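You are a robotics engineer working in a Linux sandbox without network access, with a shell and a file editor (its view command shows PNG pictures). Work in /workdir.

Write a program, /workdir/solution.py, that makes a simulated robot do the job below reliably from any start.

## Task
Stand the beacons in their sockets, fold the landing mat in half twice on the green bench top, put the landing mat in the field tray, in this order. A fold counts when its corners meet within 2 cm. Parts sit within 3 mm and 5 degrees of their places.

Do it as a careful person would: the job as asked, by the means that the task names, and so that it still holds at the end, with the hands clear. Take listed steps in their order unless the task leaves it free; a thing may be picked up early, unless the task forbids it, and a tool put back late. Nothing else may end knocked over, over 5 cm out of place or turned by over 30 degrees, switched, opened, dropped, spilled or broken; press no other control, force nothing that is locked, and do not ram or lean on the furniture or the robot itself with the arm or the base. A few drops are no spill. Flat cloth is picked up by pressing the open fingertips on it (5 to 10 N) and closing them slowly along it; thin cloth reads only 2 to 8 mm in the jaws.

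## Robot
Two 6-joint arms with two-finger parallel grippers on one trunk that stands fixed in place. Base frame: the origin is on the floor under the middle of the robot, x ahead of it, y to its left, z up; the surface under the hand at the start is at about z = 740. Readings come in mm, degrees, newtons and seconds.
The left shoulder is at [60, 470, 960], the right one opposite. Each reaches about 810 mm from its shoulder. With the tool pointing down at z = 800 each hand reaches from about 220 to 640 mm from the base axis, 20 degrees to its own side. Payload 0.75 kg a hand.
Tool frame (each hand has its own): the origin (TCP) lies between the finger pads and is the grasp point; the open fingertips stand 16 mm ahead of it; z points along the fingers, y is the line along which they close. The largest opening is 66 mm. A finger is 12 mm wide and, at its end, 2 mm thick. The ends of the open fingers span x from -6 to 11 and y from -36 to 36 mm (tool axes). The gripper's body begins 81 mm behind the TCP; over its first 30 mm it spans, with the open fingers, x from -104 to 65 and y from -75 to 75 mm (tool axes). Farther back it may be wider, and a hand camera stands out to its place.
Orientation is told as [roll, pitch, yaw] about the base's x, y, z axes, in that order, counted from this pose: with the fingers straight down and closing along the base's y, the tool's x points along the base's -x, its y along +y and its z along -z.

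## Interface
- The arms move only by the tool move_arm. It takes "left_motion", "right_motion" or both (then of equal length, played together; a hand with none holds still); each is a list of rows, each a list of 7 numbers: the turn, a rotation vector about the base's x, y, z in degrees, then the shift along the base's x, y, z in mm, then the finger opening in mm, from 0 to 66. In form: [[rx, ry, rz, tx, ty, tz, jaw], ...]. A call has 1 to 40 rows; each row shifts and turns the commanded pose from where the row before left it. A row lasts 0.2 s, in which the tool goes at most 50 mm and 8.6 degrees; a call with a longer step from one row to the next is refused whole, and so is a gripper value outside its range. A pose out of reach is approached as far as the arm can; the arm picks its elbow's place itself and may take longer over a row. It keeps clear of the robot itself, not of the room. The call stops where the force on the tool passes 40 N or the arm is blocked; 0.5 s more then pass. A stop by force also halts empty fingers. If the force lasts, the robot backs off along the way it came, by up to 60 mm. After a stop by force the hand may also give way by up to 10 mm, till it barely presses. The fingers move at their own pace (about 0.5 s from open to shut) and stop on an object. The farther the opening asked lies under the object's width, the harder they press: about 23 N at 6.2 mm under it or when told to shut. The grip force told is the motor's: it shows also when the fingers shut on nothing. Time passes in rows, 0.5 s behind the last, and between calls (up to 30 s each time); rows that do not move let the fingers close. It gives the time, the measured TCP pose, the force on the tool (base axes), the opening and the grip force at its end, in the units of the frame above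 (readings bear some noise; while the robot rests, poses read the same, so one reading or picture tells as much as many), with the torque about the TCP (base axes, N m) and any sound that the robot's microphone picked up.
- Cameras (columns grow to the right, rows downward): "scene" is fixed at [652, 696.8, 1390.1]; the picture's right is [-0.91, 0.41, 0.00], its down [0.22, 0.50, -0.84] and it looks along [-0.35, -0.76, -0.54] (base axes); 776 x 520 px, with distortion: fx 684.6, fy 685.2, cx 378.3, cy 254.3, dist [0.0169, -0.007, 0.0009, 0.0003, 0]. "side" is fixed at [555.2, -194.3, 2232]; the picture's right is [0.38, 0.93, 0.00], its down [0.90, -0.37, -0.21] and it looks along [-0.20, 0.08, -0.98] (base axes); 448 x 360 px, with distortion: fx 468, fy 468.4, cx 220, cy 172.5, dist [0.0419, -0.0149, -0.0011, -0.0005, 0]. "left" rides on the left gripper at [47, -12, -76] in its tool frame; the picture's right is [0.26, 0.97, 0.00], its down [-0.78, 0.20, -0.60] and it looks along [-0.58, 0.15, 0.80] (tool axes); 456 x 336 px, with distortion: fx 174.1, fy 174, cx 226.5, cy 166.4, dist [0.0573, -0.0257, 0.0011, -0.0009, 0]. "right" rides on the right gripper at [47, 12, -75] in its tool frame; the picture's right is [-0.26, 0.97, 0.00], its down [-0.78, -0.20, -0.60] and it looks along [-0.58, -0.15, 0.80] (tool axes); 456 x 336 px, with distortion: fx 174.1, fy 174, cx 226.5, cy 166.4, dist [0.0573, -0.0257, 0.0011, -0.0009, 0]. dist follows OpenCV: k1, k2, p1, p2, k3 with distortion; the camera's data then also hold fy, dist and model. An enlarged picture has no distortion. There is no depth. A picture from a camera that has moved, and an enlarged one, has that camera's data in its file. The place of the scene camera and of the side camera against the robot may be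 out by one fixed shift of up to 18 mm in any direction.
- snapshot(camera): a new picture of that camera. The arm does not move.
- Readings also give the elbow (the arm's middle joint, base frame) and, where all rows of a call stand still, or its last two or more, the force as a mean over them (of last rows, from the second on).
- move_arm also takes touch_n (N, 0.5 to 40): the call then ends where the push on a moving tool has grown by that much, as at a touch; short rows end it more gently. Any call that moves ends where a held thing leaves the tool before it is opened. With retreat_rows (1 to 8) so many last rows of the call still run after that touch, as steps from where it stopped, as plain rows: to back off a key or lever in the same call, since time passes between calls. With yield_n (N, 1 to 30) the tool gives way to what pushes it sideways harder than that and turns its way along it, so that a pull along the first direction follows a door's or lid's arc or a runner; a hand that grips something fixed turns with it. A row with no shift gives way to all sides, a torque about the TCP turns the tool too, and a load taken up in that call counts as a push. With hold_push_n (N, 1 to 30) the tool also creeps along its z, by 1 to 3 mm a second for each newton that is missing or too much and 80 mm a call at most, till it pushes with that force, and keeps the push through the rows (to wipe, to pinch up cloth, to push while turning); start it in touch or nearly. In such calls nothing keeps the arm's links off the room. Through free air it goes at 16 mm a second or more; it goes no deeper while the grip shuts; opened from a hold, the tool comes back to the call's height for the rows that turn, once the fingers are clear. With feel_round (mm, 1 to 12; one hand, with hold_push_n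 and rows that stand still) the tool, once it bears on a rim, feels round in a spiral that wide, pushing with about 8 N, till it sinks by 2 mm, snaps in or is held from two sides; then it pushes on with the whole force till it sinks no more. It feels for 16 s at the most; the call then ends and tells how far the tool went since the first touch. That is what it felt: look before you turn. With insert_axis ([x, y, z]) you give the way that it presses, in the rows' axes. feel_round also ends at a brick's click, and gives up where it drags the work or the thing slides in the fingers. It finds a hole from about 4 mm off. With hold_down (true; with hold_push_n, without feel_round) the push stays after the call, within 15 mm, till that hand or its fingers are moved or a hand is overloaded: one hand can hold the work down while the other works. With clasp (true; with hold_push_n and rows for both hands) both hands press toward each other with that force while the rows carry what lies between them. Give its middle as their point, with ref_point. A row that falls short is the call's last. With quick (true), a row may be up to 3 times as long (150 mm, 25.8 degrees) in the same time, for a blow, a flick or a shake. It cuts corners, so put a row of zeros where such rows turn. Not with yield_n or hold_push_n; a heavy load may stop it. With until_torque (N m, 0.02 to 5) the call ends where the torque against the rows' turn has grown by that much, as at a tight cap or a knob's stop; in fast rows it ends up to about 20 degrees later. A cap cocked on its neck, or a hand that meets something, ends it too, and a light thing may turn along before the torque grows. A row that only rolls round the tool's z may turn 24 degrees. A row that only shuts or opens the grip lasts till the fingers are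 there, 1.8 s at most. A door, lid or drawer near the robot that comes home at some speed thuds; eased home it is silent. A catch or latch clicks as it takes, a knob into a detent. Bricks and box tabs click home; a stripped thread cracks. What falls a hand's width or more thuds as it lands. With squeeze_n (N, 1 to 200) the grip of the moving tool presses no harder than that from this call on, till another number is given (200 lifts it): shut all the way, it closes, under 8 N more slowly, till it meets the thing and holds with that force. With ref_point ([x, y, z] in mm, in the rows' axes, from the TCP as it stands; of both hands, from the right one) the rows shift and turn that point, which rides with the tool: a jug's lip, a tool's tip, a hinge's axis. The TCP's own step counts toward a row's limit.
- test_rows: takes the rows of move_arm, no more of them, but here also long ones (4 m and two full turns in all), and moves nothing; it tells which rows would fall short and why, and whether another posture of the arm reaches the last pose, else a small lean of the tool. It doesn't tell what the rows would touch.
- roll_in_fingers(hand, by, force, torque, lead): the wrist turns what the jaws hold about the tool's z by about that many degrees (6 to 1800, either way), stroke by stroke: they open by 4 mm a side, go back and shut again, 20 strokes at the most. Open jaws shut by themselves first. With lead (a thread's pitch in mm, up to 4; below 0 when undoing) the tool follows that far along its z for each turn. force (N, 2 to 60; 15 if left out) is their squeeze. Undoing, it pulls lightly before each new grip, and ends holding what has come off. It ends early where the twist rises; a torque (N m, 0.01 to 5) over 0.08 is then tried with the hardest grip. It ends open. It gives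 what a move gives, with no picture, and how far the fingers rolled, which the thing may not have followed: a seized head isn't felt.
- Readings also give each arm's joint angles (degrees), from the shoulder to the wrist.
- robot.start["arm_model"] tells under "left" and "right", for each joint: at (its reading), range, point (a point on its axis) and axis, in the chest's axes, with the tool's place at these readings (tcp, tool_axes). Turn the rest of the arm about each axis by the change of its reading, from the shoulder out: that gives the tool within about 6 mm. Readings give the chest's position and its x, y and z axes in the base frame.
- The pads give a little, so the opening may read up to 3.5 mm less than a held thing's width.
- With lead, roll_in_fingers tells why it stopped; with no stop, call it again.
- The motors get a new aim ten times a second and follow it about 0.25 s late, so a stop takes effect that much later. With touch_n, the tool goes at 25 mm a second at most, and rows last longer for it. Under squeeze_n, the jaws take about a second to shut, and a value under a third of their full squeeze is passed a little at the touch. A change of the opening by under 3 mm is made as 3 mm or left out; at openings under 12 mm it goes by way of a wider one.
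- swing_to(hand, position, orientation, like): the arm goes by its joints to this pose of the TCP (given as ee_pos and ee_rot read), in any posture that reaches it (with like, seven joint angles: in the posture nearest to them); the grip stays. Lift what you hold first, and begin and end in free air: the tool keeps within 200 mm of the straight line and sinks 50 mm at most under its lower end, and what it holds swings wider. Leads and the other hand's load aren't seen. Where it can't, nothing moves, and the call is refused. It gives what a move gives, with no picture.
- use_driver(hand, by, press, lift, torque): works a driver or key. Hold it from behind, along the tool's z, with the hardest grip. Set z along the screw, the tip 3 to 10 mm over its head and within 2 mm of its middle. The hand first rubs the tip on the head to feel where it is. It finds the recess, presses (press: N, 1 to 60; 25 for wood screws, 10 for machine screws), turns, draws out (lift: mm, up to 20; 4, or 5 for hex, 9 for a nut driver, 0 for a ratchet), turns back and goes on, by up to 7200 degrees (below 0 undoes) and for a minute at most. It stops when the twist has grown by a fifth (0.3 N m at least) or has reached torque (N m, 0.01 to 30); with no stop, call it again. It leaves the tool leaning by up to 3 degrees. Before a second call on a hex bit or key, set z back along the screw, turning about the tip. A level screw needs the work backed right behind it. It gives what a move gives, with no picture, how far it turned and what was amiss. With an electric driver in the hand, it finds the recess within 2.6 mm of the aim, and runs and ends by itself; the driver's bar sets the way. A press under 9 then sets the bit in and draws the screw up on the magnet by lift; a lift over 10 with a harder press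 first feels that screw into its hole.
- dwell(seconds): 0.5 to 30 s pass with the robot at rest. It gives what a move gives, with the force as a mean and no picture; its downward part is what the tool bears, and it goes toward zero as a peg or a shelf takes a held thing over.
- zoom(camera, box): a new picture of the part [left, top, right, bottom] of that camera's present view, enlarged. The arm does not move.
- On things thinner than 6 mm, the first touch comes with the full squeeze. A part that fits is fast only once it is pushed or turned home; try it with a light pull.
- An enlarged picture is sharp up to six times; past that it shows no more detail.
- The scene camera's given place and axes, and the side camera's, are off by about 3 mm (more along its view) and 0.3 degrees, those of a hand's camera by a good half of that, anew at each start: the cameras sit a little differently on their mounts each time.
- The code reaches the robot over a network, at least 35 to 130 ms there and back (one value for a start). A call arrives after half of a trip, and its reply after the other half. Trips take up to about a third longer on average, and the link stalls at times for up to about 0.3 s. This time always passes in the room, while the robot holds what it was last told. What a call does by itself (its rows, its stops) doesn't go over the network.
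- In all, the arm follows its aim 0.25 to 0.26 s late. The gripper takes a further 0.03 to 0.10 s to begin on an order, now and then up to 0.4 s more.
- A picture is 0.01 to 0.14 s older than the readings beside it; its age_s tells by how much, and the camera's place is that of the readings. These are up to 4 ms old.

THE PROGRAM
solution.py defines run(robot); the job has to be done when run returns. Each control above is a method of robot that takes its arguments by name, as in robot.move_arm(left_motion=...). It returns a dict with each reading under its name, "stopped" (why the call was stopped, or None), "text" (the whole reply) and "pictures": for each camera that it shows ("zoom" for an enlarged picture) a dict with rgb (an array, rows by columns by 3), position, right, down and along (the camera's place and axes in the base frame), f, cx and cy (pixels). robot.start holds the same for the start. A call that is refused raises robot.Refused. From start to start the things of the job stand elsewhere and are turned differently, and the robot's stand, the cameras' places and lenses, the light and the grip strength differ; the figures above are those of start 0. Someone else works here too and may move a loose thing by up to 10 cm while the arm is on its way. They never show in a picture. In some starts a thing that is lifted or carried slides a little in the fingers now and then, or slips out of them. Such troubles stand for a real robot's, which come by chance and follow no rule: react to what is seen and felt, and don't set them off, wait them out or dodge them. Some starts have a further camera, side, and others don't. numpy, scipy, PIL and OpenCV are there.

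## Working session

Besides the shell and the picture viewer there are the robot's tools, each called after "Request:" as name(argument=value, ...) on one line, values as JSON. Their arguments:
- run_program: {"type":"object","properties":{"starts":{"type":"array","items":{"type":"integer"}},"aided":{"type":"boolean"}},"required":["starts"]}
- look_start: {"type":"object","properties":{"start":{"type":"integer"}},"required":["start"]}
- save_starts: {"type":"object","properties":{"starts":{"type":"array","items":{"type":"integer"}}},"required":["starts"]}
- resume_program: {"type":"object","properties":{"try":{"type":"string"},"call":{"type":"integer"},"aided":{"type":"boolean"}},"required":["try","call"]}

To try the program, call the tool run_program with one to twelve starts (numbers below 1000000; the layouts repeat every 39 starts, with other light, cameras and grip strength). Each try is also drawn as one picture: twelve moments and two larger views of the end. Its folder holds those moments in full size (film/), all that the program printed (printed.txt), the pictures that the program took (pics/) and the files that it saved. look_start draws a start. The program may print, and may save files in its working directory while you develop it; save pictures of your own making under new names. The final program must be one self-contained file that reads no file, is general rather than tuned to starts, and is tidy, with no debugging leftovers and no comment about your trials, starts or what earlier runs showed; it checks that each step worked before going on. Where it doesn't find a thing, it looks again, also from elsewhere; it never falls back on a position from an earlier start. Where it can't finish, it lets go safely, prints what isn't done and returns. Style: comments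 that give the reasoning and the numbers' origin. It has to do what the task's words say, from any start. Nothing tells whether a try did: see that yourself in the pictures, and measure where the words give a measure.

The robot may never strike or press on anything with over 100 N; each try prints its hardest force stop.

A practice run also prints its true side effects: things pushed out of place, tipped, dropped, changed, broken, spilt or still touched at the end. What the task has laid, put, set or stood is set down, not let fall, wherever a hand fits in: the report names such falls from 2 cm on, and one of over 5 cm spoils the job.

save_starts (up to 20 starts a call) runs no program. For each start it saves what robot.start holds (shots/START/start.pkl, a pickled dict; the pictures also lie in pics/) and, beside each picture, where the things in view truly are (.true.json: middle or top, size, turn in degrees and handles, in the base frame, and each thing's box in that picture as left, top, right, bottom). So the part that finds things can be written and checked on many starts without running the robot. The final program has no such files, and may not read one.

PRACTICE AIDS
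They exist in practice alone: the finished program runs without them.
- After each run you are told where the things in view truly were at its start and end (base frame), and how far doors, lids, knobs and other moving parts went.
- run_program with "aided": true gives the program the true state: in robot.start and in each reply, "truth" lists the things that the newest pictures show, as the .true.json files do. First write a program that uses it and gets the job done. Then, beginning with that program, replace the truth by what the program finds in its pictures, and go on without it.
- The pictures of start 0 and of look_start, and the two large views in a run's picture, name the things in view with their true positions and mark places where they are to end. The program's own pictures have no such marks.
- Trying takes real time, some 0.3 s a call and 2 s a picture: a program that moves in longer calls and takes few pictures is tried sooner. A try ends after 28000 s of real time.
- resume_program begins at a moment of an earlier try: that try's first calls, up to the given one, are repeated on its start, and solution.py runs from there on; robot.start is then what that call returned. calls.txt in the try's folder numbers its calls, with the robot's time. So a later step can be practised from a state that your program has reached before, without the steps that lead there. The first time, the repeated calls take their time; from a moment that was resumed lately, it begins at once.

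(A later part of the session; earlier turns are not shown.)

```bash
cd /workdir && ls && ls src dev && wc -l src/*.py
```

```text
build.py
dev
pics
runs
shots
solution.py
src
start0
view
dev:
after.py
base0.py
c0.py
c1.py
cam.py
camerr.py
col.py
e1.py
e10.py
e11.py
e12.py
e2.py
e3.py
e4.py
e5.py
e6.py
e7.py
e8.py
e9.py
kin.py
kv.py
last.sh
lib.py
m.py
mont.py
pio.py
search.py
study.py
summ.py
t_b.py
t_kit.py
t_ly.py
t_mat.py
t_tray.py
vis0.py
wb.py

src:
05_dev.py
10_geometry.py
20_vision.py
22_kit.py
25_mat.py
30_rig.py
35_room.py
40_beacons.py
   63 src/05_dev.py
  152 src/10_geometry.py
  252 src/20_vision.py
  176 src/22_kit.py
   64 src/25_mat.py
  160 src/30_rig.py
   82 src/35_room.py
  229 src/40_beacons.py
 1178 total
```

```bash
cd /workdir && cat src/00*.py src/05_dev.py src/10_geometry.py src/20_vision.py
```

```text
import pickle, os, time, re
DEV = dict(calls=0, n=0, truth=None, quiet=False)
def rnd(v, k=0):
    import numpy as np
    v = np.round(np.asarray(v, float), k)
    return (v.astype(int) if k == 0 else v).tolist()
def say(*a):
    with open('log.txt', 'a') as f: print(*a, file=f)
def log_move(rig, rows, options):
    r = rig.readings; out = []
    for h in rows:
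        P = rig.pose(h); e = Rotation.from_matrix(P.R @ FINGERS_DOWN).as_euler('xyz', degrees=True)
        out.append(('%s %s %s F%s o%.1f g%.0f' % (h[0], rnd(P.p, 1), rnd(e, 1), rnd(r[h + '_force']), r[h + '_opening'], r[h + '_finger_force'])).replace(', ', ','))
    DEV['calls'] += 1
    n = len(next(iter(rows.values())))
    if r['clock'] - DEV.get('clock', 0) < 0.2 * n + 0.3 or 'short' in r['text'] or 'left the' in r['text']: say('  TEXT', n, 'rows:', ' / '.join(l for l in r['text'].splitlines() if not re.match(r'(left_|right_|chest|clock)', l))[:400])
    DEV['clock'] = r['clock']
    say(' %d t=%.0f' % (DEV['calls'], r['clock']), ' | '.join(out), ' '.join(k for k in options if k != 'insert_axis'), (r['stopped'] or '')[:110], r.get('sound') or '')
def log_truth(reply):
    DEV['calls'] += 1
    t = reply.get('truth')
    if t:
        t = t['things'] if isinstance(t, dict) else t
        DEV['truth'] = t
        for m in t:
            if m['name'] == 'landing mat' and m['own_corners'] != DEV.get('mat'):
                DEV['mat'] = m['own_corners']; say('  TRUE mat', rnd(m['own_corners']), 'top', m['top_z'], 'open', m['lies_open'])
def log_fit(rig, side, view, marks, fit):
    say(('  fit d%d %s %s %s sd%s %d/%d' % (DEV['n'] + 1, side, rnd(fit.turn, 1), rnd(fit.shift), rnd(fit.spread[:3], 1) + rnd(fit.spread[3:]), fit.met.sum(), fit.in_sight.sum())).replace(', ', ','))
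    im = view.rgb.copy(); uv = marks_in_picture(view, marks)[1]
    for (u, v), ok in zip(uv[fit.in_sight], fit.met[fit.in_sight]): cv2.circle(im, (int(round(u)), int(round(v))), 1, (0, 0, 255) if ok else (255, 0, 255), -1)
    save('fit_' + side, im)
def save(name, im):
    DEV['n'] += 1
    cv2.imwrite('d%03d_%s.png' % (DEV['n'], name), np.clip(im, 0, 255).astype(np.uint8)[..., ::-1])
def save_plan(name, plan, lines=(), dots=()):
    im = np.clip(plan.rgb, 0, 255).astype(np.uint8)
    for l in lines: cv2.polylines(im, [np.round(np.asarray(l) - plan.low).astype(np.int32)], False, (0, 255, 255), 1)
    for d in dots: cv2.circle(im, tuple(int(x) for x in np.round(np.asarray(d)[:2] - plan.low)), 3, (255, 0, 255), -1)
    save(name, im.transpose(1, 0, 2)[::-1, ::-1])
def log_dome(view, foot, uv, offset):
    if norm(foot - view.eye) > 400: return
    say('  dome d%d' % (DEV['n'] + 1), rnd(foot, 1), 'n', len(offset), 'rms %.2f' % np.sqrt(np.mean(offset**2)))
    if DEV['quiet']: return
    im = cv2.resize(view.rgb, None, fx=2, fy=2, interpolation=cv2.INTER_CUBIC)
    cv2.polylines(im, [np.round(silhouette(view, foot + BEACON) * 2 + 0.5).astype(np.int32)], True, (0, 255, 255), 1)
    for u, v in uv: cv2.circle(im, (int(round(2 * u + .5)), int(round(2 * v + .5))), 1, (0, 0, 255), -1)
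    save('dome', im)
def own():
    """True corners in the program's frame."""
    t = np.array(DEV['mat'], float); (y0, d0), (y1, d1) = DEV['frame']
    t[:, :2] += d0 + np.outer((t[:, 1] - y0) / (y1 - y0), d1 - d0); t[:, 2] -= 740
    return t
def set_frame(room, mat):
    ty = min((-445, -495, -545), key=lambda y: abs(y - room.tray.origin[1])); c0 = np.array(DEV['mat'][0][:2])
    seen = min((c.tip for c in mat.corners()), key=lambda p: np.linalg.norm(p - c0)); d0 = room.tray.origin - [273, ty]
    DEV['frame'] = (ty, d0), (c0[1], (seen - c0 + d0) / 2 if np.linalg.norm(seen - c0 - d0) < 14 else d0); say('frame', rnd(d0), rnd(seen - c0))
def keep(tag, rig, views, **extra):
    DEV['k'] = DEV.get('k', 0) + 1
    d = dict(views=[{k: v for k, v in w.__dict__.items() if k not in ('smooth', 'masks', 'levels')} for w in views], own=own() if 'frame' in DEV and 'mat' in DEV else None,
             tips={s: rig.tips(s) for s in SIDES}, R={s: rig.pose(s).R for s in SIDES}, **extra)
    pickle.dump(d, open('k%02d_%s.pkl' % (DEV['k'], tag), 'wb'))
def spread(t): return max(np.linalg.norm(p - q) for p in t for q in t)
import copy
import itertools
from functools import cached_property
from typing import NamedTuple

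import cv2
import numpy as np
from scipy.spatial.transform import Rotation

# Lengths are in mm, angles in degrees, forces in N; places are in the base frame.
BENCH = 740.0            # height of the bench top, from the task
TIP = 16.0               # the fingertips stand this far ahead of the TCP
WIDE = 66.0              # largest opening
UPPER_ARM, FOREARM, WRIST = 305.8, 300.0, 199.7   # link lengths, from the arm model
SHOULDER = {"left": np.array([60.0, 470.0, 960.0]), "right": np.array([60.0, -470.0, 960.0])}
STAND_FRONT, STAND_TOP = 173.0, 846.0             # the robot's own stand, triangulated in pictures
FINGERS_DOWN = np.diag([-1.0, 1.0, -1.0])         # tool axes at roll = pitch = yaw = 0
UP = np.array([0.0, 0.0, 1.0])


class Pose(NamedTuple):
    """Place of a TCP and the tool's axes (as columns)."""
    p: np.ndarray
    R: np.ndarray

    def shifted(self, by):
        return Pose(self.p + by, self.R)


def unit(v):
    v = np.asarray(v, float)
    return v / max(np.linalg.norm(v), 1e-9)


def norm(v):
    return np.linalg.norm(v, axis=-1)


def at_height(xy, z):
    return np.array([xy[0], xy[1], z], float)


def way(angle):
    """Level unit vector (x, y) of a heading."""
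    return np.array([np.cos(np.radians(angle)), np.sin(np.radians(angle))])


def heading_of(v):
    return float(np.degrees(np.arctan2(v[1], v[0])))


def wrap(angle):
    return (angle + 180.0) % 360.0 - 180.0


def left_of(v):
    """The (x, y) vector or vectors turned a quarter turn to the left."""
    return np.stack([-v[..., 1], v[..., 0]], -1)


def turn(vector):
    return Rotation.from_rotvec(vector, degrees=True).as_matrix()


def turn_vector(R):
    return Rotation.from_matrix(R).as_rotvec(degrees=True)


def tool_axes(heading, lean=0.0):
    """Fingers down, the hand camera looking toward `heading`, the fingertips leaning that way by
    `lean`. The lean is about the closing line, so both fingertips stay at one height."""
    return Rotation.from_euler("yz", [-lean, heading], degrees=True).as_matrix() @ FINGERS_DOWN


def tips_at(point, R):
    """The pose that has the middle between the fingertips at `point`."""
    return Pose(np.asarray(point, float) - TIP * R[:, 2], R)


def reach_to_spare(side, pose):
    """How much farther out the wrist could go. Joint 2 ends with the upper arm 9 degrees above
    level, which shortens the reach for wrists below that line."""
    d = pose.p - WRIST * pose.R[:, 2] - SHOULDER[side]
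    out = np.hypot(d[0], d[1])
    if d[2] > out * np.tan(np.radians(9.0)):
        return UPPER_ARM + FOREARM - np.hypot(out, d[2])
    elbow = UPPER_ARM * way(9.0)
    if out < elbow[0]:
        return FOREARM
    return FOREARM - np.hypot(out - elbow[0], d[2] - elbow[1])


def reaching(side, point, R, sideways=False):
    """The pose with the fingertips at `point` and the axes R, tipped away from the shoulder (or
    only along y) by as little as brings it well within reach."""
    axis = at_height(-left_of(unit((point - SHOULDER[side])[:2] * [not sideways, 1])), 0)
    poses = [tips_at(point, turn(tilt * axis) @ R) for tilt in range(0, 57, 4)]
    return next((pose for pose in poses if reach_to_spare(side, pose) > 20), poses[-1])


# The hand's bulk as boxes in tool axes: finger rail, hand camera, the housing opposite it, wrist.
HAND_BOXES = np.array([[(-35, -76, -125), (30, 76, -81)], [(30, -32, -100), (66, 32, -60)],
                       [(-104, -28, -150), (-35, 28, -81)], [(-40, -45, -230), (40, 45, -125)]], float)
HAND = np.array([corner for low, high in HAND_BOXES for corner in itertools.product(*zip(low, high))])


def stand_clearance(pose):
    corners = pose.p + HAND @ pose.R.T
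    return np.maximum(corners[:, 0] - STAND_FRONT, corners[:, 2] - STAND_TOP).min()


def gap_between(a, b):
    """The gap between two hands that stand in a row along their x axes, whatever their offset sideways."""
    def one_way(a, b):
        corners = ((a.p + HAND @ a.R.T - b.p) @ b.R)[:, None, ::2]
        return norm(corners - np.clip(corners, HAND_BOXES[:, 0, ::2], HAND_BOXES[:, 1, ::2])).min()
    return min(one_way(a, b), one_way(b, a))


def elbow_of(side, pose):
    """The elbow's place (elbow up) for a pose."""
    d = pose.p - WRIST * pose.R[:, 2] - SHOULDER[side]
    out, far = np.hypot(d[0], d[1]), min(norm(d), UPPER_ARM + FOREARM - 1)
    rise = np.arctan2(d[2], out) + np.arccos((UPPER_ARM**2 + far**2 - FOREARM**2) / (2 * UPPER_ARM * far))
    return SHOULDER[side] + UPPER_ARM * at_height(np.cos(rise) * d[:2] / out, np.sin(rise))


def arm_balls(side, pose):
    """Balls (x, y, z, radius) that cover an arm, to tell what it hides from a camera."""
    wrist, elbow = pose.p - WRIST * pose.R[:, 2], elbow_of(side, pose)
    balls = [(*(a + (b - a) * t), 55.0)
             for a, b in ((SHOULDER[side] - 110 * UP, SHOULDER[side]), (SHOULDER[side], elbow), (elbow, wrist))
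             for t in np.linspace(0, 1, 8)]
    hand = [(0, 0, -170, 55), (0, 0, -120, 55), (0, 50, -100, 50), (0, -50, -100, 50), (-75, 0, -120, 55),
            (45, 0, -85, 32), (0, 35, -50, 42), (0, -35, -50, 42), (0, 25, -5, 30), (0, -25, -5, 30)]
    return np.array(balls + [(*(pose.p + pose.R @ ball[:3]), ball[3]) for ball in hand])


def hidden(eye, points, balls):
    """Which points an eye cannot see for the balls or for the robot's stand."""
    d = points - eye
    far = norm(d)
    d = d / far[:, None]
    out = np.zeros(len(points), bool)
    for *middle, radius in balls:
        to = np.array(middle) - eye
        along = d @ to
        out |= (along > 0) & (along < far + radius) & (to @ to - along**2 < radius**2)
    if eye[2] > STAND_TOP:
        crossing = eye[0] + d[:, 0] * (STAND_TOP - eye[2]) / np.minimum(d[:, 2], -1e-6)
        out |= crossing < STAND_FRONT + 4
    return out


# ---------------------------------------------------------------- pictures

GREEN, ORANGE, YELLOW, AMBER = range(4)   # bench, mat, sockets, beacon domes


class View:
    """A picture with its camera. `blind` marks pixels that show the robot itself."""

    def __init__(self, picture, name=""):
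        self.name = name
        self.rgb = np.asarray(picture["rgb"])
        self.eye = np.array(picture["position"], float)
        self.axes = np.array([picture["right"], picture["down"], picture["along"]], float)
        self.f = np.array([picture["f"], picture.get("fy", picture["f"])], float)
        self.centre = np.array([picture["cx"], picture["cy"]], float)
        self.dist = np.array(picture.get("dist", np.zeros(5)), float)
        self.size = np.array(self.rgb.shape[1::-1])
        self.blind = np.zeros(self.rgb.shape[:2], bool)

    def correct(self, R, shift, pivot):
        """Turn the camera about `pivot` and shift it."""
        self.eye = pivot + shift + R @ (self.eye - pivot)
        self.axes = self.axes @ R.T

    def project(self, points):
        q = (np.asarray(points, float) - self.eye) @ self.axes.T
        x, y = (q[..., k] / np.maximum(q[..., 2], 1e-3) for k in (0, 1))
        k1, k2, p1, p2, k3 = self.dist
        r = np.minimum(x * x + y * y, 3.0)    # the lens model folds back outside the picture
        gain = 1 + r * (k1 + r * (k2 + r * k3))
        uv = np.stack([x * gain + 2 * p1 * x * y + p2 * (r + 2 * x * x),
                       y * gain + p1 * (r + 2 * y * y) + 2 * p2 * x * y], -1) * self.f + self.centre
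        return np.where((q[..., 2:] > 5) & (np.abs(x) + np.abs(y) < 6)[..., None], uv, -1e4)

    def rays(self, uv):
        K = np.array([[self.f[0], 0, self.centre[0]], [0, self.f[1], self.centre[1]], [0, 0, 1]])
        flat = cv2.undistortPoints(np.array(uv, float).reshape(-1, 1, 2), K, self.dist).reshape(-1, 2)
        return np.c_[flat, np.ones(len(flat))] @ self.axes

    def on_plane(self, uv, z=BENCH):
        d = self.rays(uv)
        return self.eye + d * ((z - self.eye[2]) / np.minimum(d[:, 2], -1e-3))[:, None]

    def inside(self, uv, margin=2):
        return ((uv >= margin) & (uv <= self.size - 1 - margin)).all(-1)

    def sees(self, points):
        uv = self.project(points)
        return self.inside(uv) & (self.sample(self.blind, uv) == 0)

    @staticmethod
    def sample(image, uv):
        uv = np.asarray(uv, np.float32)
        grid = uv.reshape(len(uv), -1, 2)
        got = cv2.remap(np.asarray(image, np.float32), grid[..., 0], grid[..., 1], cv2.INTER_LINEAR,
                        borderMode=cv2.BORDER_REPLICATE)
        return got.reshape(uv.shape[:-1] + image.shape[2:])

    @cached_property
    def smooth(self):
        return balanced(cv2.GaussianBlur(self.rgb.astype(np.float32), (0, 0), 0.8))

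    @cached_property
    def masks(self):
        return colour_masks(self.smooth)

    @cached_property
    def levels(self):
        """For each colour a measure that is linear in the pixel, so its steepest step is the edge."""
        r, g, b = np.moveaxis(self.smooth, 2, 0)
        return [2 * g - r - b, r - g, (r + g) / 2 - b, r - b]

    def edges_along(self, colour, uv, normal, reach):
        """From each pixel, the distance along its normal to the nearest place where the colour
        ends (nan where there is none within reach)."""
        t = np.arange(-reach - 3, reach + 4.0)
        line = uv[:, None] + normal[:, None] * t[:, None]
        level, there = self.sample(self.levels[colour], line), self.sample(self.masks[colour], line) > 0.5
        bad = (self.sample(self.blind, line) > 0) | ~self.inside(line, 1)
        step = level[:, :-2] - level[:, 2:]
        before, here, after = step[:, 1:-3], step[:, 2:-2], step[:, 3:-1]
        ok = ((here >= before) & (here > after) & (here > np.maximum(0.2 * level[:, :-6], 4))
              & (there[:, :-6] | there[:, 1:-5]) & ~(there[:, 5:-1] & there[:, 6:]) & ~bad[:, :-6] & ~bad[:, 6:])
        offset = t[3:-3] + 0.5 * (before - after) / np.minimum(before + after - 2 * here, -1e-6)
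        best = np.where(ok, np.abs(offset), np.inf).argmin(1)
        rows = np.arange(len(uv))
        return np.where(ok[rows, best], offset[rows, best], np.nan)


def log_ratios(rgb):
    """u = log(green / red) and v = log(green / blue), which brightness leaves alone, and the brightness."""
    r, g, b = np.moveaxis(np.asarray(rgb, np.float32) + 8, -1, 0)
    return np.log(g / r), np.log(g / b), np.maximum(r, g)


def balanced(rgb):
    """The picture without its camera's colour cast. A cast moves all colours along u + v = 0, and
    the bench, at (0.30, 0.14) in neutral light, shows by how much."""
    u, v, top = log_ratios(rgb[::4, ::4])
    bench = (u + v > 0.27) & (u > 0) & (v > -0.2) & (v < 0.5) & (top > 42)
    cast = np.median((u - v)[bench]) / 2 - 0.08 if bench.mean() > 0.03 else 0.0
    return rgb * np.exp([cast, 0.0, -cast], dtype=np.float32)


def colour_masks(rgb):
    """Colour classes: the bench lies at u + v = 0.44, the mat at (-0.75, 0.65), the domes at
    u = -0.44 and the sockets at u = -0.2, both with v over 0.7."""
    u, v, top = log_ratios(rgb)
    return [(u + v > 0.27) & (u > 0.08) & (v > -0.1) & (v < 0.4) & (top > 42),
            (u < -0.42) & (v > 0.25) & (v < -1.45 * u) & (top > 75),
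            (u > -0.33) & (u < 0) & (v > 0.5) & (top > 55),
            (u <= -0.29) & (v > 0.5) & (v > -1.55 * u) & (top > 48)]


def finger_shadow(view, pose, opening):
    """Pixels of a hand's picture that its own fingers cover: hulls of the tapering fingers, with
    a margin for the camera's mount."""
    mask = np.zeros(view.rgb.shape[:2], np.uint8)
    hull = np.array([(x, y, z) for xs, ys, z in (((-7, 8), (-1, 3), 17), ((-14, 19), (-1, 27), -45),
                                                 ((-14, 19), (-1, 27), -80)) for x in xs for y in ys], float)
    for sign in (-1, 1):
        points = (hull + [0, opening / 2, 0]) * [1, sign, 1]
        q = (points @ pose.R.T + pose.p - view.eye) @ view.axes.T
        uv = q[:, :2] / np.maximum(q[:, 2:], 4) * view.f + view.centre
        cv2.fillConvexPoly(mask, cv2.convexHull(np.clip(uv, -5e3, 5e3).astype(np.int32)), 1)
    return cv2.dilate(mask, np.ones((9, 9), np.uint8)) > 0


def arm_shadow(view, balls):
    """Pixels whose sight of the bench the arms or the stand cut off (worked out on a coarse grid)."""
    w, h = view.size
    u, v = np.meshgrid(np.arange(2, w, 4.0), np.arange(2, h, 4.0))
    cut = hidden(view.eye, view.on_plane(np.c_[u.ravel(), v.ravel()]), balls).reshape(u.shape)
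    return cv2.resize(cut.astype(np.uint8), (int(w), int(h)), interpolation=cv2.INTER_NEAREST) > 0


# A mark is a point on an edge where a colour ends: x, y, foot and top height of the wall that it
# belongs to (equal for flat edges), the normal (x, y) out of the colour, and the colour.

def edge_marks(view, colour, spacing=5.0):
    """Marks for the edges of a colour in a picture, taken to lie on the bench."""
    mask = cv2.morphologyEx(view.masks[colour].astype(np.uint8), cv2.MORPH_OPEN, np.ones((3, 3), np.uint8))
    rims = [c[:, 0].astype(float) for c in cv2.findContours(mask, cv2.RETR_LIST, cv2.CHAIN_APPROX_NONE)[0]
            if len(c) > 60]
    if not rims:
        return np.zeros((0, 7))
    uv = np.vstack(rims)
    run = np.vstack([np.roll(c, -3, 0) - np.roll(c, 3, 0) for c in rims])
    straight = norm(run) > 5
    uv, normal = uv[straight], left_of(run[straight]) / norm(run[straight])[:, None]
    offset = view.edges_along(colour, uv, normal, 3)
    found = np.isfinite(offset)
    if not found.any():
        return np.zeros((0, 7))
    uv, normal = uv[found] + normal[found] * offset[found, None], normal[found]
    points = view.on_plane(uv, BENCH + 0.5)
    outward = left_of((view.on_plane(uv + left_of(normal), BENCH + 0.5) - points)[:, :2])
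    outward *= np.sign((outward * (view.on_plane(uv + normal, BENCH + 0.5) - points)[:, :2]).sum(1))[:, None]
    marks = np.c_[points, points[:, 2], outward / np.maximum(norm(outward), 1e-9)[:, None], np.full(len(uv), colour)]
    return marks[np.unique(np.round(marks[:, :2] / spacing), axis=0, return_index=True)[1]]


def marks_in_picture(view, marks):
    """The marks' points as the camera sees them (a wall's foot where its face shows, else its
    top), their pixels, their normals in the picture and the pixels per mm across them."""
    outward = np.c_[marks[:, 4:6], np.zeros(len(marks))]
    facing = ((view.eye[:2] - marks[:, :2]) * outward[:, :2]).sum(1) > 0
    points = np.c_[marks[:, :2], np.where(facing == (marks[:, 6] != GREEN), marks[:, 2], marks[:, 3])]
    uv = view.project(points)
    normal = left_of(view.project(points + np.cross(UP, outward)) - uv)
    normal /= np.maximum(norm(normal), 1e-9)[:, None]
    scale = (normal * (view.project(points + outward) - uv)).sum(1)
    return points, uv, normal * np.sign(scale)[:, None], np.abs(scale)


class Fit(NamedTuple):
    """A camera's correction (turn vector, shift), its standard errors, and which marks were in
    sight and which of those were met."""
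    turn: np.ndarray
    shift: np.ndarray
    spread: np.ndarray
    in_sight: np.ndarray
    met: np.ndarray


def locate(view, marks, pivot, doubt, reaches=(30, 24, 16, 10, 6, 4, 4), slack=1.0, first=(0, 0, 0)):
    """The correction of a view's camera that lays the marks on the picture's edges. `doubt` holds
    the prior errors of the turn and of the shift; `slack` is how far (mm) a good mark may be off."""
    view.masks, view.levels     # worked out once, before the view is copied
    start, x = copy.copy(view), np.r_[first, np.zeros(3)]
    prior = np.diag(1 / np.concatenate([np.broadcast_to(d, 3) for d in doubt])**2.0)
    information = prior

    def moved(by):
        other = copy.copy(start)
        other.correct(turn(by[:3]), by[3:], pivot)
        return other

    for reach in reaches:
        points, uv, normal, scale = marks_in_picture(moved(x), marks)
        in_sight = view.inside(uv, 4) & (view.sample(view.blind, uv) == 0)
        offset = np.full(len(marks), np.nan)
        for colour in np.unique(marks[in_sight, 6]).astype(int):
            some = in_sight & (marks[:, 6] == colour)
            offset[some] = view.edges_along(colour, uv[some], normal[some], reach)
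        met = np.isfinite(offset)
        if met.sum() < 10:
            met[:] = False
            break
        points, normal, goal = points[met], normal[met], (uv + normal * offset[:, None])[met]
        noise = np.hypot(0.5, slack * scale[met])
        for _ in range(4):
            now = moved(x).project(points)
            miss = ((goal - now) * normal).sum(1)
            J = np.stack([((moved(x + d).project(points) - now) * normal).sum(1) / 0.05 for d in 0.05 * np.eye(6)], 1)
            # Geman-McClure weights drop raised cloth and wrong matches; neighbouring marks err
            # alike, so each counts as a tenth of a measurement.
            weight = 0.1 / noise**2 / (1 + (miss / np.maximum(noise, reach / 6))**2)**2
            information = J.T @ (J * weight[:, None]) + prior
            x = x + np.linalg.solve(information, J.T @ (weight * miss) - prior @ x)
        met[met] = np.abs(miss) < 2 * noise
    return Fit(x[:3], x[3:], np.sqrt(np.diag(np.linalg.inv(information))), in_sight, met)


class Plan:
    """The bench seen from straight above at 1 mm a pixel, pieced together from views; the first
    view that shows a place paints it."""

    def __init__(self, views, low, high, z=BENCH + 1):
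        self.low = np.floor(low)
        x, y = np.meshgrid(*(np.arange(a, b) for a, b in zip(self.low, high)))
        points = np.dstack([x, y, np.full(x.shape, z)])
        self.rgb, self.known = np.zeros(points.shape, np.float32), np.zeros(x.shape, bool)
        for view in views:
            uv = view.project(points)
            new = view.inside(uv) & (view.sample(view.blind, uv) == 0) & ~self.known
            self.rgb[new] = view.sample(view.smooth, uv)[new]
            self.known |= new
        self.masks = [mask & self.known for mask in colour_masks(self.rgb)]

    def at(self, image, xy):
        return View.sample(image, np.asarray(xy) - self.low)


def disc(radius):
    return cv2.getStructuringElement(cv2.MORPH_ELLIPSE, (2 * radius + 1, 2 * radius + 1))


def morph(mask, operation, radius):
    return cv2.morphologyEx(mask.astype(np.uint8), operation, disc(radius)) > 0cat: 'src/00*.py': No such file or directory
```

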